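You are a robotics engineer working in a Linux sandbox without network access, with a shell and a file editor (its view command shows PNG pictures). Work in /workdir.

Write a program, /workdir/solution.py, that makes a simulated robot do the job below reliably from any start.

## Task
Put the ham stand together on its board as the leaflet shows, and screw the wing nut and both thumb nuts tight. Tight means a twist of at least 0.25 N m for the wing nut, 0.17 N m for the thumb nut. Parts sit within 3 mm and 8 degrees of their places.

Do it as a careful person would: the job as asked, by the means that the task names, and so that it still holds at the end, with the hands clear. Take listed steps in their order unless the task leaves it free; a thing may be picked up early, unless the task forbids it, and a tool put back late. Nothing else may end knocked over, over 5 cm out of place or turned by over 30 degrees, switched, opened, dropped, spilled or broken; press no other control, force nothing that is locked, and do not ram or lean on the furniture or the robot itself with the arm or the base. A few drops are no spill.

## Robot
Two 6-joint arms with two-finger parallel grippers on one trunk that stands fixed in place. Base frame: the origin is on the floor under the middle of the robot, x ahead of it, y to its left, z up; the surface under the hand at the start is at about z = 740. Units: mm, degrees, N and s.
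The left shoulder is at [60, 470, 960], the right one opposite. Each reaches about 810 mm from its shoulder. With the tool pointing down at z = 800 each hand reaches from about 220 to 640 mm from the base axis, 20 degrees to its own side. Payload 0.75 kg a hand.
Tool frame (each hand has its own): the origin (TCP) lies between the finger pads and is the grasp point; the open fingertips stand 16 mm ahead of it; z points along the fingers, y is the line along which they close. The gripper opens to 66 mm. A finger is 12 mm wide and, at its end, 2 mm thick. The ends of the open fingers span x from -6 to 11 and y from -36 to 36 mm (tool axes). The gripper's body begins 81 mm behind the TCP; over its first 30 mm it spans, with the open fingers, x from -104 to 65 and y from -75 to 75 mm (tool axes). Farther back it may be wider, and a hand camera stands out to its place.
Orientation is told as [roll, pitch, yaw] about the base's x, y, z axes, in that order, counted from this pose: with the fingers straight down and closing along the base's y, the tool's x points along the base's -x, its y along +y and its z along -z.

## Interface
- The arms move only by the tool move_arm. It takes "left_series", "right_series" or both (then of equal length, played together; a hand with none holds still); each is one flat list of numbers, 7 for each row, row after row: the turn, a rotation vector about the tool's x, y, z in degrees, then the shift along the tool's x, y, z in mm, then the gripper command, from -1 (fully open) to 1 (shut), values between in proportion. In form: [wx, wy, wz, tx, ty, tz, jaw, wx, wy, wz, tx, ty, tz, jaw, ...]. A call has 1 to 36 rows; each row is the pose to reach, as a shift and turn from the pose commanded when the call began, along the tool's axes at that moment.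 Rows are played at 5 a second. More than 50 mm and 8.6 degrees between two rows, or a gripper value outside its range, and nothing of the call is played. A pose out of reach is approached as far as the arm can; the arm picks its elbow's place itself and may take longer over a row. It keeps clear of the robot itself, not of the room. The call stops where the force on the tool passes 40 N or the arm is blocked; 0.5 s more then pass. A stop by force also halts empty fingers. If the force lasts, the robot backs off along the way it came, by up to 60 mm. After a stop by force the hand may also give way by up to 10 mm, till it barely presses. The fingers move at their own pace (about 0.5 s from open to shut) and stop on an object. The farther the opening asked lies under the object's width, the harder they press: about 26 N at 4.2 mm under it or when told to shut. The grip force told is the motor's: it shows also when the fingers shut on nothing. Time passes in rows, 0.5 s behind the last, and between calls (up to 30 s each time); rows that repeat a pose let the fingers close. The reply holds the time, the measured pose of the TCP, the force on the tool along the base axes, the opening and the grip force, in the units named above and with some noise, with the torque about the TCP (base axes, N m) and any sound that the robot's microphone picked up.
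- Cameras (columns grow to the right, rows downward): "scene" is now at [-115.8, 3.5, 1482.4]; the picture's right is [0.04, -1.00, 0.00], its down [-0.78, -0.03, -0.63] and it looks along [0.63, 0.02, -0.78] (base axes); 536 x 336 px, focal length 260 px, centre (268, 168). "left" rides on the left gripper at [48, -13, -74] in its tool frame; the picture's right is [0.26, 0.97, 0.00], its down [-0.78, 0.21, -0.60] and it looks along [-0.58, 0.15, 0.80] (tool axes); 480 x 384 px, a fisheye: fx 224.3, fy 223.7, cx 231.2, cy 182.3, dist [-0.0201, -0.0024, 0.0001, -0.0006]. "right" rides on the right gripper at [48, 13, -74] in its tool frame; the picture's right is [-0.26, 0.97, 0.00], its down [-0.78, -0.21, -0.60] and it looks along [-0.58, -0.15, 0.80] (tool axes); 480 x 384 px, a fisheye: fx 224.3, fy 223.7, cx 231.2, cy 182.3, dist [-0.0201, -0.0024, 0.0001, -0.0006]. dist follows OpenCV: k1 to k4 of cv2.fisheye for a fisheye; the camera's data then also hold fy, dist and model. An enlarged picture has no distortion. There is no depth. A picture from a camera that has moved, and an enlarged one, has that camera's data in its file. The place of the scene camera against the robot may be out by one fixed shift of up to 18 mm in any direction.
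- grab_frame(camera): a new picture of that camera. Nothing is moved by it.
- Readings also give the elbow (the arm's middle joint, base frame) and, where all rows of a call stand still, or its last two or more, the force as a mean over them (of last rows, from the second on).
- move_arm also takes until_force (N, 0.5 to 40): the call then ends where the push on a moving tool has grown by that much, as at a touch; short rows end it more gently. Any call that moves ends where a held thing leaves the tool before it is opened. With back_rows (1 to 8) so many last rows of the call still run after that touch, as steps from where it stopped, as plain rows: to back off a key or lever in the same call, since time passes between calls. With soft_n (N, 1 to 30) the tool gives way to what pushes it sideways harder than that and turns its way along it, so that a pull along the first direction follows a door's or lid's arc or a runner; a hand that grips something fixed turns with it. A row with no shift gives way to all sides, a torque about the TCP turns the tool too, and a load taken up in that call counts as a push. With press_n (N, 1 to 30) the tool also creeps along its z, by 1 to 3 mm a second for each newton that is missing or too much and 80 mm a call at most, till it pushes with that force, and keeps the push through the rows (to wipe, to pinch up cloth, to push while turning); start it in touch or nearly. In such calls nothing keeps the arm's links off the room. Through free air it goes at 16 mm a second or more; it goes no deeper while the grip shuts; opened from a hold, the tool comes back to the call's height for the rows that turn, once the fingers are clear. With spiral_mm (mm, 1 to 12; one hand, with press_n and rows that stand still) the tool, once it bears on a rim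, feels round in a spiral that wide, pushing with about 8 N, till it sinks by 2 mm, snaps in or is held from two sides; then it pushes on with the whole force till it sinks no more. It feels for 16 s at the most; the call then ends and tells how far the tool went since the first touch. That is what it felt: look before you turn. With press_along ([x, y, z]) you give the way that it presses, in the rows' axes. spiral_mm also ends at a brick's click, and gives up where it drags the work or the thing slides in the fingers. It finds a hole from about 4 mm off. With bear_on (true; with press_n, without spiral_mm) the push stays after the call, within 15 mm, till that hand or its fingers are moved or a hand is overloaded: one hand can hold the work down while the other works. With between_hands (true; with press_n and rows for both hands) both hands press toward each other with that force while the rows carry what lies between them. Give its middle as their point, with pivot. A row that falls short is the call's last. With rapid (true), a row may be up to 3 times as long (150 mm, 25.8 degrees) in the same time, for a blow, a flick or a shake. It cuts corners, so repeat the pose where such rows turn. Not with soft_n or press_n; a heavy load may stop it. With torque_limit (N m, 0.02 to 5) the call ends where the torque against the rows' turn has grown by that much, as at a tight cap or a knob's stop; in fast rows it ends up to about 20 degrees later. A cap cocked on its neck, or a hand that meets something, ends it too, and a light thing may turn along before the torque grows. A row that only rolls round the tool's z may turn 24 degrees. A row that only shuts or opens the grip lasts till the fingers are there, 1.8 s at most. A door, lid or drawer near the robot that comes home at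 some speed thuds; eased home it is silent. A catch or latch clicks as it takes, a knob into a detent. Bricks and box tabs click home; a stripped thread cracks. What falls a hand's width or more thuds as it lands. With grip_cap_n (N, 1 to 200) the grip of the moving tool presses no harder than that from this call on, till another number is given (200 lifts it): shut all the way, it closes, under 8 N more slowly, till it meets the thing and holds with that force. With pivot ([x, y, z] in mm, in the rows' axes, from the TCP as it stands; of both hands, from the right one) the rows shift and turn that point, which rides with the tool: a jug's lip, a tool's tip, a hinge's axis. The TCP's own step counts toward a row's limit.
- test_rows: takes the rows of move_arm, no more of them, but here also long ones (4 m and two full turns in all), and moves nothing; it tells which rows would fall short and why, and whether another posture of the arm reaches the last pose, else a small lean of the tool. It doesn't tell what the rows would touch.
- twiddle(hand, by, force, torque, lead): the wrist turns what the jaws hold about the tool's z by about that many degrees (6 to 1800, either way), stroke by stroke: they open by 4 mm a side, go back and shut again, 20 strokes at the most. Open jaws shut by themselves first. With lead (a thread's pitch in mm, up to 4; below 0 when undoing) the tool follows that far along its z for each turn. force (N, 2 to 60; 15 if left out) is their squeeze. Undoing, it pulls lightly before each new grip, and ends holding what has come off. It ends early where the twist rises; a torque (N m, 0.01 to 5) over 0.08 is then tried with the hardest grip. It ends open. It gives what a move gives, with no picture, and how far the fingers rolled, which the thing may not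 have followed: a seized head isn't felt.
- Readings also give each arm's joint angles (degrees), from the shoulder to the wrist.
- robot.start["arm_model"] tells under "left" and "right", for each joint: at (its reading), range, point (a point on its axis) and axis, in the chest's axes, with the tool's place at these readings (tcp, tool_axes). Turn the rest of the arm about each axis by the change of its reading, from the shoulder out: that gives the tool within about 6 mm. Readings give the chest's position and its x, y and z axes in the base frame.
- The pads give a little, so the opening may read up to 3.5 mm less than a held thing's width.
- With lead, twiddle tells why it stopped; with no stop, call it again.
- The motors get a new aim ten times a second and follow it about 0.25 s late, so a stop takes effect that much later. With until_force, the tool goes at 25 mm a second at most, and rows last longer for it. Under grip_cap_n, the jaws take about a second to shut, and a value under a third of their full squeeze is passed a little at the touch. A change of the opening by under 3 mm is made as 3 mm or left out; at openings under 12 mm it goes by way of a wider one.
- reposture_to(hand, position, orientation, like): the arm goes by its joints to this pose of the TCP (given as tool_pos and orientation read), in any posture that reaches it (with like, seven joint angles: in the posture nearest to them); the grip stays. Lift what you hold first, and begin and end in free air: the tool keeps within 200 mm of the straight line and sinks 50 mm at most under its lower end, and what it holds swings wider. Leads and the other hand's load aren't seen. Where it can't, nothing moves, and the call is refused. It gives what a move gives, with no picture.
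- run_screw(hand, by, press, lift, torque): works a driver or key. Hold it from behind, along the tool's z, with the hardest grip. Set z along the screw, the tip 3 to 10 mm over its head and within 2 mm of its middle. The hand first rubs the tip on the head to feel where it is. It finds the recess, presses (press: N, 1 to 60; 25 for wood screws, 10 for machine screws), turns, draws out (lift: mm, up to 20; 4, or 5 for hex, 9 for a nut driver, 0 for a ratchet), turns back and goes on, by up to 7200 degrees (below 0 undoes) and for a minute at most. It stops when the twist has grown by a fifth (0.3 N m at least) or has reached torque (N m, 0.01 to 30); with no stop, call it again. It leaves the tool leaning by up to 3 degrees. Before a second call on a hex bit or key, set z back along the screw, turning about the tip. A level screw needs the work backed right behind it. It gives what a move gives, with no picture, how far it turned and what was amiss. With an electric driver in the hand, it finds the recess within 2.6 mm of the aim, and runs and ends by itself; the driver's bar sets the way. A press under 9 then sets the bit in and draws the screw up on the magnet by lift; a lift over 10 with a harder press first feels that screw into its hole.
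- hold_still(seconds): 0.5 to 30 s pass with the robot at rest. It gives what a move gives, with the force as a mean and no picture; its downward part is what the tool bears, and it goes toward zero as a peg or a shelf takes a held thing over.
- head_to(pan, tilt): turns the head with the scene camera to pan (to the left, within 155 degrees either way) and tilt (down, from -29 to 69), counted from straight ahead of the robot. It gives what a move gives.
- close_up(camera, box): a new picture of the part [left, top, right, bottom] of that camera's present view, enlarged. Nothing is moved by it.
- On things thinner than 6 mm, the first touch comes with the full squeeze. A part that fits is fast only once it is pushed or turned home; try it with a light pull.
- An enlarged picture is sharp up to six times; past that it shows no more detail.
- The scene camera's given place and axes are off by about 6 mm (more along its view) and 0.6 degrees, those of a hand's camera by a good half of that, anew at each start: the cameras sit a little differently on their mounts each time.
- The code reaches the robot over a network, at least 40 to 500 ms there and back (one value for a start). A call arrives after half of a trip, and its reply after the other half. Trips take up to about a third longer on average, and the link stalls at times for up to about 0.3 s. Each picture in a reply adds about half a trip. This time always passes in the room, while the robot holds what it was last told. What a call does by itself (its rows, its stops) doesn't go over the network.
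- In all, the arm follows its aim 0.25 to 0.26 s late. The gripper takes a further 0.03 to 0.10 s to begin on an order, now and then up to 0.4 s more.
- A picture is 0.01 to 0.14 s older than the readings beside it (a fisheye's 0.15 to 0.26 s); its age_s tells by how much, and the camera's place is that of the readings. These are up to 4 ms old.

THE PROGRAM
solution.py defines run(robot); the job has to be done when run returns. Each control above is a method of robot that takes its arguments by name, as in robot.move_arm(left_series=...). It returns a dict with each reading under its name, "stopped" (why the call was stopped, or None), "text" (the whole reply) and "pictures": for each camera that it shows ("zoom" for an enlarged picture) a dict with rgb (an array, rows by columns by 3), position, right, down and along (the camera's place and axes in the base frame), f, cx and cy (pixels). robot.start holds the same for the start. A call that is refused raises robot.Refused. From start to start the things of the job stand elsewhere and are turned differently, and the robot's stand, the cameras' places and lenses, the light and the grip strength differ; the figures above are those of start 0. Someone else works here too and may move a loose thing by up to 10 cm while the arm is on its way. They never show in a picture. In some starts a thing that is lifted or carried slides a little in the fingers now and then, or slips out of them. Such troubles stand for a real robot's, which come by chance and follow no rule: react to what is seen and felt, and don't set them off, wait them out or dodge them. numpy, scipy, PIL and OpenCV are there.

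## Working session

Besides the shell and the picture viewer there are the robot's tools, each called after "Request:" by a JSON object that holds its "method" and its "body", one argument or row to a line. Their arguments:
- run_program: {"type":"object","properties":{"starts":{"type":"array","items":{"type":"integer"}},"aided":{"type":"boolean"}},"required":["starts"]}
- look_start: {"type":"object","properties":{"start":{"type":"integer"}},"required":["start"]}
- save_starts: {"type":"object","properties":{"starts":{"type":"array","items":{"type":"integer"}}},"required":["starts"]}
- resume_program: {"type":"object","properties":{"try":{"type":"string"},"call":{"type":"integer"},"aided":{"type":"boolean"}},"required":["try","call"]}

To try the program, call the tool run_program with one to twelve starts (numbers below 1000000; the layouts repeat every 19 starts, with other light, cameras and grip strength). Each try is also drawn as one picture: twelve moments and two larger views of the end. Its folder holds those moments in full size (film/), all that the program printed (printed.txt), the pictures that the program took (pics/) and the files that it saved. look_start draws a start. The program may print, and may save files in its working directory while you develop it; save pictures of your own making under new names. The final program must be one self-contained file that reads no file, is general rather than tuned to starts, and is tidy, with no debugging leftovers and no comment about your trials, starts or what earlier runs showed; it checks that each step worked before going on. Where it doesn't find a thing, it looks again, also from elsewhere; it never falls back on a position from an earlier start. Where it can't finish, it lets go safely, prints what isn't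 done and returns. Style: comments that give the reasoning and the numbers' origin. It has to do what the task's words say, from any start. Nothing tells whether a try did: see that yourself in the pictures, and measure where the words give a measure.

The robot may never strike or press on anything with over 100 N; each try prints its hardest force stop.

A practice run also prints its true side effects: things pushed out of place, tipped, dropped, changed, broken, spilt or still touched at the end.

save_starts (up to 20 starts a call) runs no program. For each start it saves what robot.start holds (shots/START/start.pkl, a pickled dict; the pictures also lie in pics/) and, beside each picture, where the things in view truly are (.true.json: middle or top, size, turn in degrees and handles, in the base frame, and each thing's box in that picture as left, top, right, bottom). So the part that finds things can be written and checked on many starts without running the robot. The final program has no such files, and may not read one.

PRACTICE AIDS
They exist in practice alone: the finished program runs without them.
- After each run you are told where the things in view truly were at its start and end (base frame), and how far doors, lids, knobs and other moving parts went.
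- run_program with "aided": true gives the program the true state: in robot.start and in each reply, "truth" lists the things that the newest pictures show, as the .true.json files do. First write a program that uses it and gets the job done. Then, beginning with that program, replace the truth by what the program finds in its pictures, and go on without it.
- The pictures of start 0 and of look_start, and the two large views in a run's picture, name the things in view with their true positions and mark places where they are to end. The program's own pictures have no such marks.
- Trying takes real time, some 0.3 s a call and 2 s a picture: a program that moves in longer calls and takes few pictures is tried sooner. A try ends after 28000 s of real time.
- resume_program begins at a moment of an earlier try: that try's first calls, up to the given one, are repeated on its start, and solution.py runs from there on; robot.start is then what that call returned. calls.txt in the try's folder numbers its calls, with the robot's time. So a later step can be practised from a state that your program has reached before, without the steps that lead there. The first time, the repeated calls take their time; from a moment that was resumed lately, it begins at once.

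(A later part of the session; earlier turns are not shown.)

```bash
cd /workdir/dev; sed -n 1,300p i_job.py
```

```text
# ---------------------------------------------------------------------------
# The job
# ---------------------------------------------------------------------------
WRIST_SWING = 120   # degrees either way; beyond, the gripper's bracket comes under the forearm


class Job:
    def __init__(self, robot):
        self.robot, self.belief = robot, Belief()
        self.hands = [Hand(robot, self.belief, side) for side in ("left", "right")]
        self.table = Table(self.belief)
        self.layout = Layout(self.table, self.hands)
        self.eyes = Eyes(robot, self.table, self.hands)
        self.oriented = False
        self.stand = [self.table.board]     # the board and what is on it so far
        self.slack = None                   # a nut that is on its thread but not yet tight
        self.hops = collections.Counter()   # how often each part has been moved about
        self.misses = collections.Counter() # how often a hand didn't see a part where it was expected
        self.sought = set()                 # parts that the hands have looked for
        self.ready = set()                  # parts that can go to their seats from where they lie

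    # --- Getting about ---
    def other(self, hand):
        return self.hands[hand is self.hands[0]]

    def room(self, hand):
        load = carry(hand.held.value, points_on_shape(hand.held.shape, 12)) if hand.held else None
        bodies = self.layout.bodies(hand.held) + self.other(hand).bodies()
        return Room(hand, bodies, max(hand.width, 0 if hand.shut else hand.opening), load)

    def travel(self, hand, goal):
        target = joint_angles(hand.shoulder, goal)
        for lift in (0, 45):    # out of a tight place the way may lead straight up
            if lift:
                hand.lift(lift)
            room = self.room(hand)
            for margin, scatter in ((18, 0), (15, 60), (6, 0), (6, 100)) if room.gaps(target).min() > 0 else ():
                way = room.route(hand.true_q, target, margin, scatter)
                if way:
                    note("travel", hand.side, goal[:3, 3].round(), "via", len(way) - 2, margin, level=2)  # DEV
                    return hand.follow(way)
        raise Trouble(f"the {hand.side} hand finds no free way")

    def park(self, hand):
        """Out of the other hand's way and of the scene camera's view."""
        goal = pose((250, 560 * hand.sign, 1100), DOWN)
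        if gap(hand.T, goal)[0] > 50:
            self.travel(hand, goal)

    # --- Finding ---
    def get_bearings(self):
        table = self.table
        unknown = Shape()
        unknown.box((150, 900), (-700, 700), (TABLE_Z, TABLE_Z + ROD_TOP + 10))     # all that the table may hold
        table.clutter = [Body(np.eye(4), unknown)]
        view, tints = self.take_stock()
        if not table.board.found:
            self.search(table.board)
        for hand in self.hands:
            self.introduce(hand)
        table.map_ground(view, tints)
        note("ground", table.edge, "board", table.board.T[:3, 3].round(1), yaw_of(table.board.T) / DEG)  # DEV
        self.layout.plan_board()
        self.oriented = True

    def take_stock(self):
        """With the hands out of the way, check every thing and find those that have moved."""
        table = self.table
        for hand in self.hands:
            self.park(hand)
        view = self.eyes.survey()
        tints = table.tints(view)
        loose = [t for t in table.things if t.parent is None]
        for thing in loose:
            if thing.found and not self.eyes.look_at(self.eyes, thing):
                thing.found = False
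        lost = [t for t in loose if not t.found]
        for thing in lost:
            if self.misses[thing] % 3 < 2:      # if the hand keeps missing what the head finds, let it search
                table.find(view, thing, tints)
            note("found", thing.name, thing.found, thing.T[:3, 3].round(), level=2)  # DEV
        table.map_ground(view, tints)
        if lost:
            self.ready.clear()
        if table.board in lost and self.oriented and len(self.stand) == 1:
            self.layout.plan_board()
        return view, tints

    def search(self, thing):
        """Go over the table with the hands' cameras, beginning where the thing was last seen."""
        points = [np.array([x, y, TABLE_Z]) for x in (290, 500) for y in range(-500, 501, 200)]
        for point in sorted(points, key=lambda p: norm(p - thing.T[:3, 3])):
            hand = self.layout.nearest_hand(pose(point))
            self.park(self.other(hand))
            goal = vantage(self.room(hand), point, 260)
            if goal is not None:
                self.travel(hand, goal)
                view = self.eyes.zoom(hand, point, max(150, thing.kind.radius))
                if self.table.find(view, thing, self.table.tints(view), hand.bodies()):
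                    note("searched", thing.name, thing.T[:3, 3].round())  # DEV
                    return
        raise Trouble(f"the {thing.name} is nowhere to be seen")

    def introduce(self, hand):
        """Let a hand learn its camera's mount and, from the board, its joints' errors."""
        board = self.table.board
        ends = [carry(board.T, (x, 0, BOARD_TOP)) for x in (-110, 90)]
        point = min(ends, key=lambda p: norm(p - hand.shoulder))
        for bearing in (-35, 35):
            goal = vantage(self.room(hand), point, 240, bearing)
            if goal is not None:
                self.travel(hand, goal)
                self.eyes.see(self.eyes.zoom(hand, point, 170), [board])
                if hand.fingers.doubt(hand.camera, hand.T[:3, 3]) > 0.7:
                    self.eyes.learn_mount(hand)
        self.park(hand)

    # --- Taking and setting down ---
    def close_in(self, hand, thing, grip, look):
        """Bring the open fingers about a thing, guided by look(), and shut them."""
        def behold():
            if not look():
                self.misses[thing] += 1
                thing.found = thing in self.stand
                raise Trouble(f"the {thing.name} is out of sight")

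        hand.opening = grip.opening
        self.travel(hand, shifted(thing.T @ grip.pose, UP * (grip.rise + LOOK_HEIGHT)))
        behold()
        hand.arrive(shifted(thing.T @ grip.pose, UP * grip.rise), 10, tolerance=2.5, tries=2)
        for attempt in range(4):
            behold()
            if hand.miss(thing.T @ grip.pose) < 1.4 + 0.3 * attempt:
                break
            hand.arrive(thing.T @ grip.pose, grip.rise, tolerance=1.2, tries=3)
        note("grasp", thing.name, "miss", carry(inv(hand.T) @ thing.T @ grip.pose, grip.contact) - grip.contact, gap(hand.T, thing.T @ grip.pose)[1], level=2)  # DEV
        hand.grip()
        note("width", hand.width, "of", grip.width, STATE.reply[hand.side + "_finger_force"], level=2)  # DEV
        if not -5 < hand.width - grip.width < 2.5:
            raise Trouble(f"the grip on the {thing.name} failed")

    def take(self, thing, transfer):
        """Get hold of a thing with the hand and the grip of this Transfer."""
        hand, grip = transfer.hand, transfer.grip
        self.close_in(hand, thing, grip, lambda: self.eyes.look_at(hand, thing))
        transfer.source = thing.T
        # The jaws centre the thing and square it up; along the pads it stays where it was.
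        contact = pose(grip.contact)
        off = inv(hand.T @ contact) @ thing.T @ grip.pose @ contact
        off = pose(off[:3, 3] * (1, 0, 1), rot(rotvec(off) * (0, 1, 0)))
        thing.put(contact @ off @ inv(grip.pose @ contact), np.zeros(6), hand)
        thing.loosen(np.r_[1.0, 0.4, 1.0, np.radians([1.2, 1.5, 1.2])], contact)
        hand.held, hand.transfer = thing, transfer

    def fetch(self, thing, transfer):
        hand = transfer.hand
        note("fetch", thing.name, hand.side, "lean", transfer.grip.lean, "w", transfer.grip.width, "cost", round(transfer.cost, 1), thing.T[:3, 3].round(), "to", transfer.target[:3, 3].round())  # DEV
        self.park(self.other(hand))
        self.take(thing, transfer)
        self.ready.discard(thing)
        if transfer.to_seat:    # of the ways that it can lie on its seat, the planned one now counts as unturned
            turn = -yaw_of(inv(self.layout.seat_pose(thing, planned=True)) @ transfer.target)
            thing.turn(turn)
            transfer.turn(turn)
        hand.lift(35)
        self.check_load(hand)

    def check_load(self, hand, view=None):
        """See how the held thing lies; it can slide along the pads and turn between them."""
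        thing, contact = hand.held, pose(hand.transfer.grip.contact)
        still, loose = np.array([(0.5, 0.03, 0.5, 0.1, 0.8, 0.2), (4, 0.3, 4, 3, 7, 3)]) * np.repeat((1, DEG), 3)

        def allow(guess):
            sigma, slide, turn = guess
            thing.value = contact @ pose(R=rot((0, turn * DEG, 0))) @ inv(contact) @ thing.value @ flat(z=slide)
            thing.loosen(sigma, contact)

        slides = [s for s in (0, -12, 12, -24, 24, -36, 36) if abs(s) < thing.kind.height / 2]
        guesses = [(still, 0, 0)] + [(loose, slide, turn) for turn in (0, -18, 18) for slide in slides]
        if not self.eyes.insist(view or self.eyes.zoom(hand, self.eyes.outline(thing), 18), [thing], allow, guesses):
            raise Trouble(f"the {thing.name} isn't in the hand as it should be")
        note("in hand", carry(hand.held.value, (0, 0, 0)).round(1), round(hand.width, 1), level=3)  # DEV

    def let_go(self, hand, parent=None):
        hand.relax()    # or the push would drive the fingertips into the ground
        thing, hand.held = hand.held, None
        thing.ride(parent)
        thing.loosen(spread(1.0, 1.0, 1.0, 1.5 * bool(thing.kind.period)))
        hand.release()
        hand.lift(max(hand.transfer.grip.rise, self.eyes.outline(thing)[:, 2].max() - hand.T[2, 3] + FINGERTIP) + 15)

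    def set_down(self, hand):
        thing, target = hand.held, hand.transfer.target

        def tool_at(height):
            return shifted(target, UP * height) @ inv(thing.value)

        self.travel(hand, tool_at(35))
        with contextlib.suppress(Trouble):      # unseen, it can still be set down by feel
            self.check_load(hand)
        hand.arrive(tool_at(10), 12, tolerance=3, tries=2)
        self.touch_down(hand, thing.T[2, 3] - target[2, 3])
        self.let_go(hand)
        rest = thing.T
        thing.put(flat(*rest[:2, 3], target[2, 3], yaw_of(rest)), np.zeros(6))
        thing.loosen(spread(6, 0.4, 0.2, 4 * bool(thing.kind.period)))
        if not self.eyes.look_at(hand, thing):
            raise Trouble(f"the {thing.name} isn't where it was put")

    def touch_down(self, hand, height):
        """Lower the hand by about height, until it trails its aim by 3.5 mm: a push of some 5 N."""
        start, aimed = hand.T[2, 3], 0.0
        for step in [height + 3.0] + [3.0] * 6:
            hand.sink(step, 4.0)
            aimed += step
            note("touch", aimed, start - hand.T[2, 3], level=2)  # DEV
            if aimed - (start - hand.T[2, 3]) > 3.5:
                return
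        raise Trouble("nothing met the hand on its way down")

    def drag_board(self):
        board, layout = self.table.board, self.layout
        pair = layout.plan_drag()
        if pair is None:
            raise Trouble("the board can't be taken")
        note("drag", [(t.grip.lean, round(float(t.cost), 1)) for t in pair], layout.way[0][:3, 3].round(), yaw_of(layout.way[0]) / DEG)  # DEV
        for transfer in pair:
            hand, grip = transfer.hand, transfer.grip
            self.close_in(hand, board, grip, lambda: self.look_at_stand(hand, carry(board.T @ grip.pose, grip.contact), 80))
        holds = {hand: inv(board.T) @ hand.T for hand in self.hands}
        poses = [between(board.T, layout.way[0], share) for share in np.linspace(0, 1, 17)[1:]]
        try:
            play_together({hand: hand.aims_along([hand.joints_for(T @ hold) for T in poses])
                           for hand, hold in holds.items()}, 16.0)
            layout.way.pop(0)
        except Stopped:
            pass    # a pin got away: what is left of this leg is done with a new grip
        # The board now lies where the two grips have got to.
        was, now = (np.array([T[:3, 3] for T in ends]) for ends in (holds.values(), [h.T for h in self.hands]))
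        turn = flat(yaw=np.arctan2(*(now[1] - now[0])[1::-1]) - np.arctan2(*(was[1] - was[0])[1::-1]))
        board.value = shifted(turn, np.r_[(now - carry(turn, was)).mean(0)[:2], TABLE_Z])
        board.loosen(spread(7, 0.2, 0.05, 2))
        for transfer in pair:
            hand = transfer.hand
            hand.glide(hand.T)      # ease the pull off before letting go
            hand.release()
        for transfer in pair:
            transfer.hand.lift(35)
            self.look_at_stand(transfer.hand, carry(board.T @ transfer.grip.pose, transfer.grip.contact), 120)
        self.look_at_stand(self.eyes, board.T[:3, 3], 230)
        note("dragged", board.T[:3, 3], yaw_of(board.T) / DEG)  # DEV

    # --- Putting parts on the stand ---
    def look_at_stand(self, source, point, radius):
        return self.see_stand(self.eyes.zoom(source, point, radius))

    def see_stand(self, view, *more):
        """The board slides under a light touch, with all that is on it, and the parts shift in their play."""
        def allow(share):
            self.table.board.loosen(spread(5, 0.2, 0.05, 2) * share ** 2)
            for thing in self.stand[1:]:
                thing.loosen(self.layout.seats[thing].play * share)

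        return self.eyes.insist(view, self.stand + list(more), allow, (0.2, 1.0))

    def watch(self, hand):
        """See the held part against its seat, from the hand and from the head."""
        thing = hand.held
        entry = self.layout.seats[thing].entry
        points = np.vstack([self.eyes.outline(thing), carry(self.layout.seat_pose(thing), np.outer([entry, min(0, entry - 50)], UP))])
        view = self.eyes.zoom(hand, points, 35)
        self.check_load(hand, view)
        if not any([self.see_stand(view), self.see_stand(self.eyes.zoom(self.eyes, points, 20), thing)]):
            raise Trouble("the stand is out of sight")

    def tool_for(self, thing, height):
        return self.layout.seat_pose(thing) @ pose(UP * height) @ inv(thing.value)

    def line_up(self, hand, aside):
        """Bring the held part to rest 3 mm over its pins, true to about half of what their taper catches."""
        thing = hand.held
        entry, tolerance = self.layout.seats[thing].entry, 0.7 if thing.kind in THREADS else 1.0
        for attempt in range(7):
            self.watch(hand)
            goal = shifted(self.tool_for(thing, entry + 3), aside)
            note("line up", thing.name, self.layout.offset(thing)[:3, 3] - UP * entry, "miss", round(hand.miss(goal), 2), "doubt", thing.doubt(self.layout.seats[thing].base, thing.T[:3, 3]), level=2)  # DEV
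            if hand.miss(goal) < tolerance + 0.1 * attempt:
                return
            hand.arrive(goal, HOVER - 3, tolerance=0.8 * tolerance)

    def bring(self, hand):
        """Carry the held part over its seat."""
        thing = hand.held
        seat = self.layout.seats[thing]
        if thing.kind in THREADS:       # wound back, for a whole first stroke
            seat.T = seat.T @ flat(yaw=joint_angles(hand.shoulder, self.tool_for(thing, seat.entry))[5] + WRIST_SWING * DEG)
        if thing.kind in (ARM, BAR):    # these hide their seats from the hand's camera: look from beside first
            self.travel(hand, self.tool_for(thing, seat.entry + HOVER + 10) @ pose((0, -60 * hand.sign, 0)))
```

```bash
cd /workdir/dev; sed -n 300,600p i_job.py
```

```text
            self.travel(hand, self.tool_for(thing, seat.entry + HOVER + 10) @ pose((0, -60 * hand.sign, 0)))
            self.watch(hand)
        self.travel(hand, self.tool_for(thing, seat.entry + HOVER))

    def enter(self, hand):
        """Get the held part onto its pins. If it lands on their tips, try a little to each side."""
        thing, layout = hand.held, self.layout
        entry = layout.seats[thing].entry
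        for aside in [(0, 0, 0)] * 2 + ring_of(1.4, 0)[::2]:
            self.line_up(hand, aside)
            hand.sink(layout.height(thing) - entry + 8, 3.0)
            note("entered", thing.name, layout.offset(thing)[:3, 3], "of", entry, hand.upthrust, level=2)  # DEV
            self.watch(hand)
            if layout.height(thing) < entry - 2.5:
                return
            hand.lift(HOVER)
        raise Trouble(f"the {thing.name} doesn't go on")

    def lower(self, hand):
        """Slide the held part down to its seat, or a nut to its thread. A pin's tip catches in the
        hole when the part is pushed aside; it comes free when the hand eases off."""
        thing, layout = hand.held, self.layout
        rest = THREADS[thing.kind].length if thing.kind in THREADS else 0.0
        for _ in range(8):
            if layout.height(thing) < rest + 12:
                break
            try:
                hand.glide(self.tool_for(thing, max(rest + 7, layout.height(thing) - 60)), 5.0, until_force=8)
            except Stopped:
                hand.relax()
                hand.lift(4)
            self.watch(hand)
            note("lowered", thing.name, layout.offset(thing)[:3, 3], rotvec(layout.offset(thing)) / DEG, hand.upthrust, level=2)  # DEV
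        for attempt in range(3):
            if attempt:
                hand.relax()
                hand.lift(4)
            self.touch_down(hand, np.clip(layout.height(thing) - rest, 0, 12))
            self.watch(hand)
            note("down", thing.name, layout.offset(thing)[:3, 3], rotvec(layout.offset(thing)) / DEG, hand.upthrust, level=2)  # DEV
            if layout.height(thing) < rest + 2:
                return

    def fit(self, hand):
        thing, transfer = hand.held, hand.transfer
        self.bring(hand)
        self.enter(hand)
        for attempt in range(3):
            if attempt:     # it hangs on its pins: take hold again
                self.take(thing, transfer)
                self.stand.remove(thing)
            # On its pins a part must not be carried off. Whatever happens, it is let go and looked at.
            with contextlib.suppress(Trouble):
                self.lower(hand)
                if thing.kind in THREADS:       # half a turn under the push takes the thread
                    hand.roll(180, 8.0, pivot=thing.value[0, 3], torque_limit=0.15)
            self.stand.append(thing)
            self.slack = thing if thing.kind in THREADS else None
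            self.let_go(hand, self.layout.seats[thing].base)
            if not any([self.inspect(source, thing) for source in (hand, self.eyes)]):
                raise Trouble(f"the {thing.name} doesn't show on its seat")
            note("fitted", thing.name, self.layout.offset(thing)[:3, 3], rotvec(self.layout.offset(thing)) / DEG)  # DEV
            if self.slack or self.layout.height(thing) < 2.2:
                return self.shake()
        raise Trouble(f"the {thing.name} doesn't go down")

    def inspect(self, source, thing):
        """Whether a part shows on the stand: where it is believed to be, or else on its seat."""
        def allow(guess):
            if guess:
                self.layout.settle(thing)
                thing.loosen(spread(0.5, guess, 1.0, 0))

        view = self.eyes.zoom(source, self.eyes.outline(thing), 35)
        self.see_stand(view)
        return self.eyes.insist(view, [thing], allow, (0, 2, 10))

    def confirm(self, thing):
        """Whether a part shows on the stand, to the head or else to a hand from close by."""
        if self.inspect(self.eyes, thing):
            return True
        hand = self.layout.nearest_hand(thing.T)
        goal = vantage(self.room(hand), thing.middle, 150)
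        if goal is not None:
            self.travel(hand, goal)
        return self.inspect(hand, thing)

    def shake(self):
        """After a push on the stand, all its parts lie somewhere in their play."""
        height = self.slack and np.clip(self.layout.height(self.slack), 0, self.layout.seats[self.slack].entry)
        for thing in self.stand[1:]:
            self.layout.settle(thing, height if thing is self.slack else 0.0)
        if self.slack:
            self.slack.loosen(spread(0, 1.0, 0, 10 * bool(self.slack.kind.period)))
        self.table.board.loosen(spread(1.0, 0, 0, 0.3))

    # --- Screwing the nuts down ---
    def turning_pose(self, hand, nut):
        """The tool about the nut and wound back, the fingertips 4.5 mm over the nut's seat.
        From there the pads reach the nut all the way down. The wings lie between the fingers."""
        T = self.layout.seat_pose(nut) @ flat(z=4.5 + FINGERTIP, yaw=yaw_of(self.layout.offset(nut))) @ pose(R=DOWN)
        wound = joint_angles(hand.shoulder, T)[5] + WRIST_SWING * DEG
        return T @ flat(yaw=-wound + (wound % nut.kind.period if nut.kind.period else 0)) @ flat(-THREADS[nut.kind].pad_x)

    def wind_back(self, hand, nut):
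        """Open the jaws, turn them back, and bring them true to the nut as it is seen."""
        hand.release()
        for attempt in range(4):
            goal = self.turning_pose(hand, nut)
            off, turn = goal[:3, 3] - hand.T[:3, 3], (hand.joints_for(goal)[5] - hand.q[5]) / DEG
            note("wound", self.layout.offset(nut)[:3, 3], "yoke", yaw_of(self.layout.offset(self.table.yoke)) / DEG, "hand", -off @ goal[:3, :3], round(turn), level=2)  # DEV
            if attempt and norm(off) < 2.0 and abs(turn) < 6:
                return
            if abs(turn) > 6:   # the rolling shakes the joints loose, so they follow even a small shift
                hand.roll(turn, shift=off)
            else:
                hand.arrive(goal, 6, tolerance=1.2)
                hand.relax()
            if not self.look_at_stand(hand, nut.middle, 55):
                raise Trouble(f"the {nut.name} is out of sight")

    def stroke(self, hand, nut, slow):
        """Turn the nut until the wrist is at its end or the twist rises; True on the latter.
        A quick stroke overshoots its limit, so that is set low."""
        thread, start = THREADS[nut.kind], hand.q[5]
        pace = 3.0 if slow else 8.0 if thread.pad_x else 23.0
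        hand.grip()
        if self.layout.height(nut) > thread.length - 0.5:   # the thread may not have taken yet
            hand.sink(3, 3.0)
        met = hand.roll(min(WRIST_SWING - start / DEG, 30 * pace), pace, pivot=thread.pad_x,
                        torque_limit=thread.torque if slow else 0.12)
        turned = hand.q[5] - start
        nut.value = nut.value @ flat(z=-thread.pitch * turned / (2 * np.pi), yaw=-turned)
        self.shake()
        return met

    def tighten(self, nut):
        hand, rise = self.layout.nearest_hand(nut.T), nut.kind.height + 15
        hand.opening = THREADS[nut.kind].opening
        self.travel(hand, shifted(self.turning_pose(hand, nut), UP * rise))
        self.look_at_stand(hand, nut.middle, 55)
        hand.arrive(self.turning_pose(hand, nut), rise, tolerance=1.2)
        hand.relax()
        slow, turns = False, 0.0
        for _ in range(22):     # twice what the thread's length takes
            self.wind_back(hand, nut)
            start = hand.q[5]
            met = self.stroke(hand, nut, slow)
            turns += (hand.q[5] - start) / (2 * np.pi)
            if met and slow:
                break
            slow = met
        else:
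            raise Trouble(f"the {nut.name} doesn't get tight")
        hand.release()
        hand.lift(rise)
        self.inspect(hand, nut)
        note("tight", nut.name, turns, self.layout.offset(nut)[:3, 3], "yoke", yaw_of(self.layout.offset(self.table.yoke)) / DEG)  # DEV
        if self.layout.height(nut) > 2.5 and turns < 3.5:   # it takes five to six to get there
            raise Trouble(f"the {nut.name} binds above its seat")
        self.slack = None
        self.shake()

    # --- The order of work ---
    @property
    def waiting(self):
        return [t for t in self.layout.seats if t not in self.stand]

    def advance(self):
        """Do the next thing that is to be done."""
        if not self.oriented:
            return self.get_bearings()
        for hand in self.hands:
            if hand.held:
                return self.fit(hand) if hand.transfer.to_seat else self.set_down(hand)
        if self.slack:
            return self.tighten(self.slack)
        for thing in self.waiting:      # what isn't found could be in the way
            if not thing.found and (thing is self.waiting[0] or thing not in self.sought):
                self.sought.add(thing)
                return self.search(thing)
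        if self.layout.way:
            return self.move_board()
        # Once the yoke is up, an arm can hardly reach across the stand: the last parts are passed over before.
        for thing in self.waiting if self.waiting[0] is self.table.yoke else self.waiting[:1]:
            transfer = thing.found and thing not in self.ready and self.plan_detour(thing)
            if transfer:
                self.hops[thing] += 1
                return self.fetch(thing, transfer)
        thing = self.waiting[0]
        transfer = self.layout.plan_step(thing, thing.T)
        if transfer is None:
            self.ready.clear()
            raise Trouble(f"no hand can take the {thing.name} to its place")
        transfer.to_seat = True
        self.fetch(thing, transfer)

    def move_board(self):
        layout = self.layout
        for thing in self.waiting:
            if thing.found and layout.is_swept(thing, thing.T):
                transfer = layout.plan_move(thing, layout.spots(thing, [layout.nearest_hand(thing.T)]))
                return self.fetch(thing, transfer) if transfer else layout.plan_board(fixed=thing)
        self.drag_board()

    def plan_detour(self, thing):
        """A Transfer to a handier place, if the part can't well go to its seat from where it lies."""
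        layout = self.layout
        step = None if layout.is_on_board(thing) else layout.plan_step(thing, thing.T)
        if (step is None or step.cost > AWKWARD + 3) and self.hops[thing] < 6:
            hop = layout.plan_hop(thing)
            if hop and (step is None or hop.cost < step.cost - 2):
                return hop
        if step:
            self.ready.add(thing)
        return None

    def recover(self):
        """After a trouble: ease off, get clear, and see how things stand."""
        for hand in self.hands:
            hand.relax()
            if hand.held and hand.width < hand.transfer.grip.width - 6:     # it has slipped out
                self.lose(hand.held)
                hand.held = None
            if hand.held:
                hand.transfer.troubles += 1
                if hand.transfer.troubles > 1 and hand.held.kind is not YOKE:   # begin anew with a fresh grip
                    hand.transfer.reverse()
            elif hand.shut:
                hand.release()
            if hand.T[2, 3] < 1060:
                hand.lift(30)
        if self.oriented:
            self.take_stock()
            last = self.stand[-1]
            if last is not self.table.board and not self.confirm(last):
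                self.lose(self.stand.pop())
                self.slack = None

    def lose(self, thing):
        thing.put(thing.T, np.zeros(6))
        thing.found = False

    def withdraw(self):
        """Put back what a hand still holds, and take both hands away."""
        for hand in self.hands:
            for _ in range(3):
                try:
                    if hand.held:
                        hand.transfer.reverse()
                        self.set_down(hand)
                    self.park(hand)
                    break
                except (Trouble, self.robot.Refused):
                    hand.anchor()

    def report(self):
        """Hold each part against the task's measures, as far as the head's camera can tell."""
        faults = [f"the {thing.name} isn't on the stand" for thing in self.waiting]
        for thing in self.stand[1:]:
            seen = self.inspect(self.eyes, thing)
            mm, degrees = gap(self.layout.offset(thing), np.eye(4))
            note("report", thing.name, seen, self.layout.offset(thing)[:3, 3], degrees)  # DEV
            if thing is self.slack:
                faults.append(f"the {thing.name} isn't tight")
            elif not seen or mm > 3 or (degrees > 8 and thing.kind not in THREADS):
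                faults.append(f"the {thing.name} doesn't show in its place")
        print("Not done: " + "; ".join(faults) if faults else "The ham stand is put together and its nuts are tight.")


def run(robot):
    job = Job(robot)
    troubles, troubled = collections.Counter(), False     # counted by how far the job had got
    while (job.waiting or job.slack) and max(troubles.values(), default=0) < 6:
        try:
            if troubled:
                job.recover()
            troubled = False
            job.advance()
            progress(job)  # DEV
        except (Trouble, robot.Refused) as trouble:
            print("Trouble:", trouble)
            note("TROUBLE", trouble, [f.name for f in traceback.extract_tb(trouble.__traceback__)[2:6]])  # DEV
            troubles[len(job.stand), job.slack] += 1
            troubled = True
            if troubles[len(job.stand), job.slack] >= 3: break  # DEV
    job.withdraw()
    job.report()
```

```bash
cd /workdir/dev; cat z_dev.py script.py x3.py off.py build.py ed.py
```

```text
# ======================= development harness (not in the final program) =======================
import pickle, time, traceback, glob, os, types
np.set_printoptions(precision=2, suppress=True, linewidth=200)
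STATE = types.SimpleNamespace(calls=0, time=0.0, n=0, t0=time.time(), robot=None, reply=None, base=0, tape=None)


def note(*args, level=1):
    text = " ".join(f"{a:.2f}" if isinstance(a, (float, np.floating)) else str(a) for a in args)
    with open("log.txt", "a") as f:
        f.write(f"{STATE.calls:4d} {STATE.time:6.1f} {time.time() - STATE.t0:5.0f} {'  ' * level}{text}\n")
    if level == 0:
        print(text)


def record(eyes, view, things, sightings, support, was, before):
    STATE.n += 1
    source = next((h.side for h in eyes.hands if h.camera is view.camera), "scene")
    im = np.clip(view.rgb, 0, 255).astype(np.uint8)[..., ::-1].copy()
    im = cv2.resize(im, None, fx=1.5, fy=1.5, interpolation=cv2.INTER_CUBIC)
    for s in sightings:
        s.linearise()
        for (u, v), k in zip(s.uv, s.matched):
            cv2.circle(im, (int(((u + .5) * 1.5 - .5) * 16), int(((v + .5) * 1.5 - .5) * 16)), 16, (255, 255, 0) if k > .5 else (255, 0, 255), -1, cv2.LINE_AA, 4)
    cv2.putText(im, f"{STATE.n} {source} {things[0].name} {support:.2f}", (5, 20), 0, .7, (255, 255, 255), 2)
    cv2.imwrite(f"v{STATE.n:03d}.jpg", im, [cv2.IMWRITE_JPEG_QUALITY, 85])
    after = eyes.belief.save()
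    rel = lambda: [inv(view.camera.T) @ t.T for t in things]
    b = rel(); eyes.belief.restore(before); a = rel(); eyes.belief.restore(after)
    note(f"v{STATE.n}", source, f"{support:.2f}", " ".join(f"{s.thing.name}:{len(s.points)}:{s.support:.2f}" for s in sightings),
         "moved", np.array(gap(a[0], b[0])), level=3)


class Logged:
    def __init__(self, robot):
        self._robot, self.start, self.Refused = robot, robot.start, robot.Refused

    def __getattr__(self, name):
        def call(**kw):
            r = getattr(self._robot, name)(**kw)
            STATE.calls += 1
            if STATE.tape is not None:
                keep = dict(r)
                keep["pictures"] = {k: dict(p, rgb=cv2.imencode(".png", p["rgb"])[1]) for k, p in (r.get("pictures") or {}).items()} if name in ("close_up", "grab_frame") else {}
                pickle.dump((name, kw, keep), STATE.tape); STATE.tape.flush()
            if "time" in r:
                STATE.time, STATE.reply = r["time"], r
            if r.get("truth"):
                STATE.truth = r["truth"]
            if r.get("stopped"):
                note("STOPPED", name, r["stopped"])
            return r
        return call


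def _globals():
    g = {}
    for k, v in globals().items():
        if isinstance(v, (type, Kind)) and (not k.startswith("_") or k == "_Job") and (isinstance(v, Kind) or v.__module__ == _Job.__module__):
            g[k.lstrip("_")] = v
            if isinstance(v, Kind):
                g[k + ".shape"] = v.shape
    return g


def checkpoint(name, obj):
    ids = {id(v): k for k, v in _globals().items()}

    class P(pickle.Pickler):
        def persistent_id(self, o):
            return "robot" if isinstance(o, Logged) else ids.get(id(o))

        def reducer_override(self, o):
            if type(o).__name__ in ids.values() and not isinstance(o, type):
                d = dict(o.__dict__)
                if isinstance(o, View):
                    d["responses"], d["rgb"] = {}, None
                return object.__new__, (type(o),), d
            return NotImplemented
    with open(f"ck_{name}.pkl", "wb") as f:
        P(f).dump((STATE.calls, obj))
    note("checkpoint", name, STATE.calls)


def restore(path, robot):
    g = _globals()

    class U(pickle.Unpickler):
        def persistent_load(self, k):
            return robot if k == "robot" else g[k]
    STATE.calls, obj = U(open(path, "rb")).load()
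    return obj


def truth(job):
    """True poses of the parts in the board's axes (aided runs)."""
    r = job.robot.grab_frame(camera="scene")
    ts = r.get("truth") or []
    b = next((t for t in ts if "board" in t["name"]), None)
    if b:
        B = flat(*b["centre"][:2], TABLE_Z, b["yaw"] * DEG)
        note("TRUTH board", b["centre"], b["yaw"])
        for t in ts:
            p = carry(inv(B), t["centre"])
            if t is not b and abs(p[1]) < 75 and abs(p[0]) < 220:
                note("TRUTH", t["name"], p.round(1), round(wrap(t.get("yaw", 0) - b["yaw"], 180), 1), {k: v for k, v in t.items() if k not in ("name", "centre", "yaw", "box", "size", "top")})


_run, _Job = run, Job


def progress(job):
    n = len(job.stand), job.slack, job.oriented
    if n != getattr(STATE, "seen", None):
        STATE.seen = n
        truth(job); checkpoint(f"s{len(job.stand)}{'a' if job.slack else ''}", job)


def run(robot):
    robot = STATE.robot = Logged(robot)
    try:
        script(robot)
    except Exception:
        note(traceback.format_exc()); print(' | '.join(l.strip() for l in traceback.format_exc().splitlines() if 'File' in l or ':' in l)[-400:])
    note("end", STATE.calls, "calls", STATE.time, "s", round(time.time() - STATE.t0), "real", level=0)


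def resumed(robot, name):
    """The checkpoint of that name whose readings match the robot's."""
    best = None
    for path in glob.glob(f"/workdir/runs/{name}"):
        job = restore(path, robot)
        d = sum(norm(h.reading[:3, 3] - robot.start[h.side + "_tool_pos"]) for h in job.hands)
        if best is None or d < best[0]: best = d, path
    note("resumed", best)
    STATE.job = restore(best[1], robot)
    return STATE.job


def tape(robot):
    STATE.tape = open("tape.pkl", "wb")
    pickle.dump(dict(robot.start), STATE.tape)


def script(robot):
    _run(robot)


def script(robot):
    tape(robot)
    job = Job(robot)
    job.get_bearings()
    truth(job)
    board = job.table.board
    for hand in job.hands:
        for x, distance, bearing in ((-110, 240, 0), (-60, 300, -35), (-60, 300, 35), (-10, 280, 0), (90, 240, 0)):
            point = carry(board.T, (x, 0, BOARD_TOP))
            goal = vantage(job.room(hand), point, distance, bearing)
            if goal is not None:
                job.travel(hand, goal)
                job.eyes.zoom(hand, point, 200)
        job.park(hand)
    if abs(robot.start["left_tool_pos"][0] * 10 % 3) < 1.5:
        hand = job.hands[1]
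        for y in (-240, -120):
            for yaw, skew in ((90, 0), (-90, 0), (0, 0), (160, 0), (90, 10), (45, 0)):
                for z in (760, 770):
                    rows = [pose((x, y, z), rot((0, skew * DEG, 0)) @ rot(UP * yaw * DEG) @ DOWN) for x in range(300, 185, -5)]
                    r = robot.test_rows(right_series=hand.series(rows))
                    note("probe", y, yaw, skew, z, r["text"][:330].replace("\n", " "))
# offline access to the built program
import os,sys,pickle
os.environ['OMP_NUM_THREADS']=os.environ['OPENBLAS_NUM_THREADS']='1'
import glob
src=''.join(open(f).read() for f in sorted(glob.glob('/workdir/dev/[a-k]_*.py')))+open('/workdir/dev/z_dev.py').read()
open('/tmp/prog.py','w').write(src); sys.path.insert(0,'/tmp')
import prog
prog.note=lambda *a,**k:None
from prog import *
import sys,glob,re
mode=sys.argv[1] if len(sys.argv)>1 else 'dev'
s=''.join(open(f).read() for f in sorted(glob.glob('/workdir/dev/[a-k]_*.py')))
if mode=='final':
    s=''.join(l for l in s.splitlines(True) if not l.rstrip().endswith('# DEV'))
else:
    s+=open('/workdir/dev/z_dev.py').read()+open(sys.argv[2] if len(sys.argv)>2 else '/workdir/dev/script.py').read()
compile(s,'solution.py','exec')
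open('/workdir/solution.py','w').write(s);print(mode,len(s.splitlines()),'lines')
import symtable,builtins
def walk(t):
    yield t
    for c in t.get_children(): yield from walk(c)
top=symtable.symtable(s,'s','exec'); have={x.get_name() for x in top.get_symbols() if x.is_assigned() or x.is_imported() or x.is_namespace()}|set(dir(builtins))
used={x.get_name() for t in walk(top) for x in t.get_symbols() if x.is_referenced() and x.is_global()}
print('UNDEFINED',used-have) if used-have else 0
if mode=='final': print('unused',{n for n in have-used-set(dir(builtins))})
import re
attrs=set(re.findall(r'(?:self|job|hand|layout|eyes|table|belief)\.([a-z_]+)\(',s)); defs=set(re.findall(r'def ([a-z_]+)',s))
print('no def for',attrs-defs) if attrs-defs else 0
def sub(f,a,b,n=1):
    f='/workdir/dev/'+f; s=open(f).read(); assert a in s,(f,a); open(f,'w').write(s.replace(a,b) if n==0 else s.replace(a,b,n))
def between(f,a,b,new):
    f='/workdir/dev/'+f; s=open(f).read(); i=s.index(a); j=s.index(b,i) if b else len(s); open(f,'w').write(s[:i]+new+s[j:])
```

```bash
cd /workdir; ls runs/031*; grep -h probe runs/031_start43/log.txt | cut -c1-420 | head -30
```

```text
runs/031_start43:
calls.txt
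film
film.png
log.txt
pics
printed.txt
solution.py
tape.pkl
v001.jpg
v002.jpg
v003.jpg
v004.jpg
v005.jpg
v006.jpg
v007.jpg
v008.jpg
v009.jpg
v010.jpg

runs/031_start47:
calls.txt
film
film.png
log.txt
pics
printed.txt
solution.py
tape.pkl
v001.jpg
v002.jpg
v003.jpg
v004.jpg
v005.jpg
v006.jpg
v007.jpg
v008.jpg
v009.jpg
v010.jpg

runs/031_start48:
calls.txt
film
film.png
log.txt
pics
printed.txt
solution.py
tape.pkl
v001.jpg
v002.jpg
v003.jpg
v004.jpg
v005.jpg
v006.jpg
v007.jpg
v008.jpg
v009.jpg
v010.jpg

runs/031_start51:
calls.txt
film
film.png
log.txt
pics
printed.txt
solution.py
tape.pkl
v001.jpg
v002.jpg
v003.jpg
v004.jpg
v005.jpg
v006.jpg
v007.jpg
v008.jpg
v009.jpg
v010.jpg

runs/031_start59:
calls.txt
film
film.png
log.txt
pics
printed.txt
solution.py
tape.pkl
v001.jpg
v002.jpg
v003.jpg
v004.jpg
v005.jpg
v006.jpg
v007.jpg
v008.jpg
v009.jpg
v010.jpg
  57  127.2   155   probe -240 90 0 760 right hand would fall short: row 12, 13, 14, 15, 16, 17, 18, 19, 20, 21, 22, 23 (row 12: the arm would meet the robot's body; short by 5.0 mm and 0.0 degrees; no clear posture reaches the last pose from here)
  58  127.2   155   probe -240 90 0 770 right hand would fall short: row 16, 17, 18, 19, 20, 21, 22, 23 (row 16: the arm would meet the robot's body; short by 7.0 mm and 0.0 degrees; no clear posture reaches the last pose from here)
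  59  127.2   155   probe -240 -90 0 760 right hand would fall short: row 12, 13, 14, 15, 16, 17, 18, 19, 20, 21, 22, 23 (row 12: the arm would meet the robot's body; short by 4.0 mm and 0.0 degrees; no clear posture reaches the last pose from here)
  60  127.2   156   probe -240 -90 0 770 right hand would fall short: row 16, 17, 18, 19, 20, 21, 22, 23 (row 16: the arm would meet the robot's body; short by 6.0 mm and 0.0 degrees; no clear posture reaches the last pose from here)
  61  127.2   156   probe -240 0 0 760 right hand would fall short: row 16, 17, 18, 19, 20, 21, 22, 23 (row 16: the arm would meet the robot's body; short by 7.0 mm and 0.0 degrees; no clear posture reaches the last pose from here; it does with the tool turned by [0.0, 15.0, 0.0] degrees about the base axes)
  62  127.2   156   probe -240 0 0 770 right hand would fall short: row 21, 22, 23 (row 21: the arm would meet the robot's body; short by 3.0 mm and 0.0 degrees; no clear posture reaches the last pose from here; it does with the tool turned by [0.0, 15.0, 0.0] degrees about the base axes)
  63  127.2   156   probe -240 160 0 760 right hand would fall short: row 18, 19, 20, 21, 22, 23 (row 18: the arm would meet the robot's body; short by 5.0 mm and 0.0 degrees; no clear posture reaches the last pose from here)
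  64  127.2   157   probe -240 160 0 770 right hand would fall short: row 18, 19, 20, 21, 22, 23 (row 18: the arm would meet the robot's body; short by 5.0 mm and 0.0 degrees; no clear posture reaches the last pose from here)
  65  127.2   157   probe -240 90 10 760 right hand would fall short: row 18, 19, 20, 21, 22, 23 (row 18: the arm would meet the robot's body; short by 7.0 mm and 0.0 degrees; no clear posture reaches the last pose from here)
  66  127.2   158   probe -240 90 10 770 right hand would fall short: row 18, 19, 20, 21, 22, 23 (row 18: the arm would meet the robot's body; short by 7.0 mm and 0.0 degrees; no clear posture reaches the last pose from here)
  67  127.2   158   probe -240 45 0 760 right hand would fall short: row 15, 16, 17, 18, 19, 20, 21, 22, 23 (row 15: the arm would meet the robot's body; short by 7.0 mm and 0.0 degrees; no clear posture reaches the last pose from here)
  68  127.2   158   probe -240 45 0 770 right hand would fall short: row 15, 16, 17, 18, 19, 20, 21, 22, 23 (row 15: the arm would meet the robot's body; short by 4.0 mm and 0.0 degrees; no clear posture reaches the last pose from here)
  69  127.2   159   probe -120 90 0 760 right hand would fall short: row 13, 14, 15, 16, 17, 18, 19, 20, 21, 22, 23 (row 13: the arm would meet the robot's body; short by 8.0 mm and 0.0 degrees; no clear posture reaches the last pose from here)
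  70  127.2   159   probe -120 90 0 770 right hand would fall short: row 16, 17, 18, 19, 20, 21, 22, 23 (row 16: the arm would meet the robot's body; short by 6.0 mm and 0.0 degrees; no clear posture reaches the last pose from here)
  71  127.2   159   probe -120 -90 0 760 right hand would fall short: row 12, 13, 14, 15, 16, 17, 18, 19, 20, 21, 22, 23 (row 12: the arm would meet the robot's body; short by 3.0 mm and 0.0 degrees; no clear posture reaches the last pose from here)
  72  127.2   159   probe -120 -90 0 770 right hand would fall short: row 16, 17, 18, 19, 20, 21, 22, 23 (row 16: the arm would meet the robot's body; short by 6.0 mm and 0.0 degrees; no clear posture reaches the last pose from here)
  73  127.2   160   probe -120 0 0 760 right hand would fall short: row 16, 17, 18, 19, 20, 21, 22, 23 (row 16: the arm would meet the robot's body; short by 6.0 mm and 0.0 degrees; no clear posture reaches the last pose from here; it does with the tool turned by [0.0, 15.0, 0.0] degrees about the base axes)
  74  127.2   160   probe -120 0 0 770 right hand would fall short: row 22, 23 (row 22: the arm would meet the robot's body; short by 7.0 mm and 0.0 degrees; no clear posture reaches the last pose from here; it does with the tool turned by [0.0, 15.0, 0.0] degrees about the base axes)
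  75  127.2   160   probe -120 160 0 760 right hand would fall short: row 18, 19, 20, 21, 22, 23 (row 18: the arm would meet the robot's body; short by 4.0 mm and 0.0 degrees; no clear posture reaches the last pose from here)
  76  127.2   161   probe -120 160 0 770 right hand would fall short: row 18, 19, 20, 21, 22, 23 (row 18: the arm would meet the robot's body; short by 4.0 mm and 0.0 degrees; no clear posture reaches the last pose from here)
  77  127.2   161   probe -120 90 10 760 right hand would fall short: row 18, 19, 20, 21, 22, 23 (row 18: the arm would meet the robot's body; short by 7.0 mm and 0.0 degrees; no clear posture reaches the last pose from here)
  78  127.2   161   probe -120 90 10 770 right hand would fall short: row 18, 19, 20, 21, 22, 23 (row 18: the arm would meet the robot's body; short by 6.0 mm and 0.0 degrees; no clear posture reaches the last pose from here)
  79  127.2   162   probe -120 45 0 760 right hand would fall short: row 15, 16, 17, 18, 19, 20, 21, 22, 23 (row 15: the arm would meet the robot's body; short by 5.0 mm and 0.0 degrees; no clear posture reaches the last pose from here)
  80  127.2   162   probe -120 45 0 770 right hand would fall short: row 15, 16, 17, 18, 19, 20, 21, 22, 23 (row 15: the arm would meet the robot's body; short by 4.0 mm and 0.0 degrees; no clear posture reaches the last pose from here)
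```

```bash
cd /workdir; for s in 43 51 48 47 59; do echo == $s; grep -E " v[0-9]+ |ground|TRUTH board" runs/031_start$s/log.txt | cut -c1-140; done
```

```text
== 43
  13   34.4    61       v1 left 0.94 board:289:0.94 moved [3.11 1.51]
  15   36.1    62       v2 left 0.98 fingers:62:0.98 moved [3.74 0.18]
  17   37.8    64       v3 left 1.00 fingers:160:1.00 moved [0.1  0.12]
  19   40.0    67       v4 left 0.97 fingers:86:0.97 moved [0.09 0.04]
  21   45.4    71       v5 left 0.89 board:281:0.89 moved [2.03 0.23]
  24   57.1    81       v6 right 0.95 board:200:0.95 moved [16.4   6.87]
  26   58.9    83       v7 right 1.00 fingers:72:1.00 moved [4.43 0.18]
  28   60.6    85       v8 right 0.99 fingers:158:0.99 moved [0.06 0.08]
  30   62.3    87       v9 right 1.00 fingers:82:1.00 moved [0.04 0.04]
  32   67.5    93       v10 right 0.78 board:273:0.78 moved [3.71 0.71]
  33   73.0    97   ground 277.00 board [510.7  96.8 739.9] -82.20
  34   73.0    99   TRUTH board [508.0, 93.0, 844.0] -83.00
== 51
  13   32.9    56       v1 left 0.47 board:213:0.47 moved [56.27  7.58]
  15   34.3    57       v2 left 0.96 fingers:66:0.96 moved [8.38 0.43]
  17   35.7    59       v3 left 1.00 fingers:154:1.00 moved [0.09 0.17]
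  19   37.1    61       v4 left 0.98 fingers:80:0.98 moved [0.07 0.07]
  21   43.3    66       v5 left 0.79 board:260:0.79 moved [27.1   7.33]
  24   54.2    76       v6 right 0.92 board:170:0.92 moved [18.15  3.52]
  26   55.6    78       v7 right 1.00 fingers:62:1.00 moved [3.72 0.26]
  28   57.0    80       v8 right 1.00 fingers:158:1.00 moved [0.12 0.07]
  30   58.4    82       v9 right 1.00 fingers:86:1.00 moved [0.01 0.04]
  32   61.8    86       v10 right 0.87 board:250:0.87 moved [1.25 0.53]
  33   67.0    90   ground 237.00 board [475.4 -49.4 740. ] -90.10
  34   67.0    92   TRUTH board [463.0, -48.0, 844.0] -90.00
== 48
  13   32.7    60       v1 left 0.73 board:162:0.73 moved [29.05  5.21]
  15   34.2    62       v2 left 1.00 fingers:66:1.00 moved [5.27 0.18]
  17   35.7    63       v3 left 0.98 fingers:158:0.98 moved [0.15 0.18]
  19   37.1    65       v4 left 1.00 fingers:82:1.00 moved [0.02 0.02]
  21   44.0    71       v5 left 0.85 board:254:0.85 moved [11.48  1.35]
  24   55.5    82       v6 right 0.75 board:213:0.75 moved [16.15  3.33]
  26   57.0    84       v7 right 1.00 fingers:66:1.00 moved [5.05 0.2 ]
  28   58.5    86       v8 right 1.00 fingers:152:1.00 moved [0.06 0.14]
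  30   59.9    88       v9 right 1.00 fingers:76:1.00 moved [0.02 0.05]
  32   64.8    93       v10 right 0.71 board:287:0.71 moved [20.16  2.6 ]
  33   69.1    96   ground 237.00 board [465.2 -16.1 740. ] -90.70
  34   69.1    97   TRUTH board [455.0, -22.0, 844.0] -91.00
== 47
  13   33.0    61       v1 left 0.56 board:154:0.56 moved [15.65  0.33]
  15   34.5    63       v2 left 0.99 fingers:62:0.99 moved [4.16 0.4 ]
  17   35.9    65       v3 left 1.00 fingers:160:1.00 moved [0.15 0.3 ]
  19   37.3    67       v4 left 0.98 fingers:82:0.98 moved [0.03 0.06]
  21   43.5    72       v5 left 0.83 board:249:0.83 moved [22.72  2.88]
  24   54.3    81       v6 right 0.87 board:235:0.87 moved [22.78  3.66]
  26   55.6    83       v7 right 1.00 fingers:62:1.00 moved [8.79 0.15]
  28   57.0    85       v8 right 1.00 fingers:158:1.00 moved [0.12 0.2 ]
  30   58.4    87       v9 right 1.00 fingers:86:1.00 moved [0.14 0.1 ]
  32   62.1    91       v10 right 0.87 board:248:0.87 moved [3.18 0.68]
  33   67.2    95   ground 277.00 board [517.3 -12.3 740.1] -94.19
  34   67.2    96   TRUTH board [515.0, -20.0, 844.0] -93.00
== 59
  13   39.4    68       v1 left 0.64 board:155:0.64 moved [22.14  3.05]
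  15   41.4    70       v2 left 1.00 fingers:60:1.00 moved [6.54 0.13]
  17   43.4    72       v3 left 0.97 fingers:162:0.97 moved [0.38 0.18]
  19   45.4    74       v4 left 1.00 fingers:86:1.00 moved [0.08 0.03]
  21   52.2    80       v5 left 0.87 board:265:0.87 moved [3.28 0.55]
  24   63.8    90       v6 right 0.88 board:227:0.88 moved [21.29  4.18]
  26   65.6    92       v7 right 1.00 fingers:66:1.00 moved [1.31 0.28]
  28   67.5    95       v8 right 0.99 fingers:152:0.99 moved [0.13 0.07]
  30   69.5    98       v9 right 1.00 fingers:82:1.00 moved [0.02 0.05]
  32   73.9   103       v10 right 0.89 board:172:0.89 moved [1.42 0.27]
  33   79.5   107   ground 277.00 board [521.7 -19.2 740. ] -89.42
  34   79.5   108   TRUTH board [517.0, -24.0, 844.0] -89.00
```

```bash
cd /workdir; cat dev/mv.py; python3 dev/mv.py 520 031_start51:1,5 031_start47:1 031_start59:1 031_start48:6,10
```

```text
# mv.py height run:n,n,n run:n,n ... -> /tmp/m.jpg, one row per argument
import sys,cv2,numpy as np
H=int(sys.argv[1]);r=[]
for a in sys.argv[2:]:
    run,ns=a.split(':');ims=[cv2.imread(f'/workdir/runs/{run}/v{int(n):03d}.jpg') for n in ns.split(',')]
    r.append(np.hstack([cv2.resize(i,(int(i.shape[1]*H/i.shape[0]),H),interpolation=cv2.INTER_AREA) for i in ims]))
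W=max(x.shape[1] for x in r);cv2.imwrite('/tmp/m.jpg',np.vstack([np.pad(x,((0,0),(0,W-x.shape[1]),(0,0))) for x in r]),[1,92])
```

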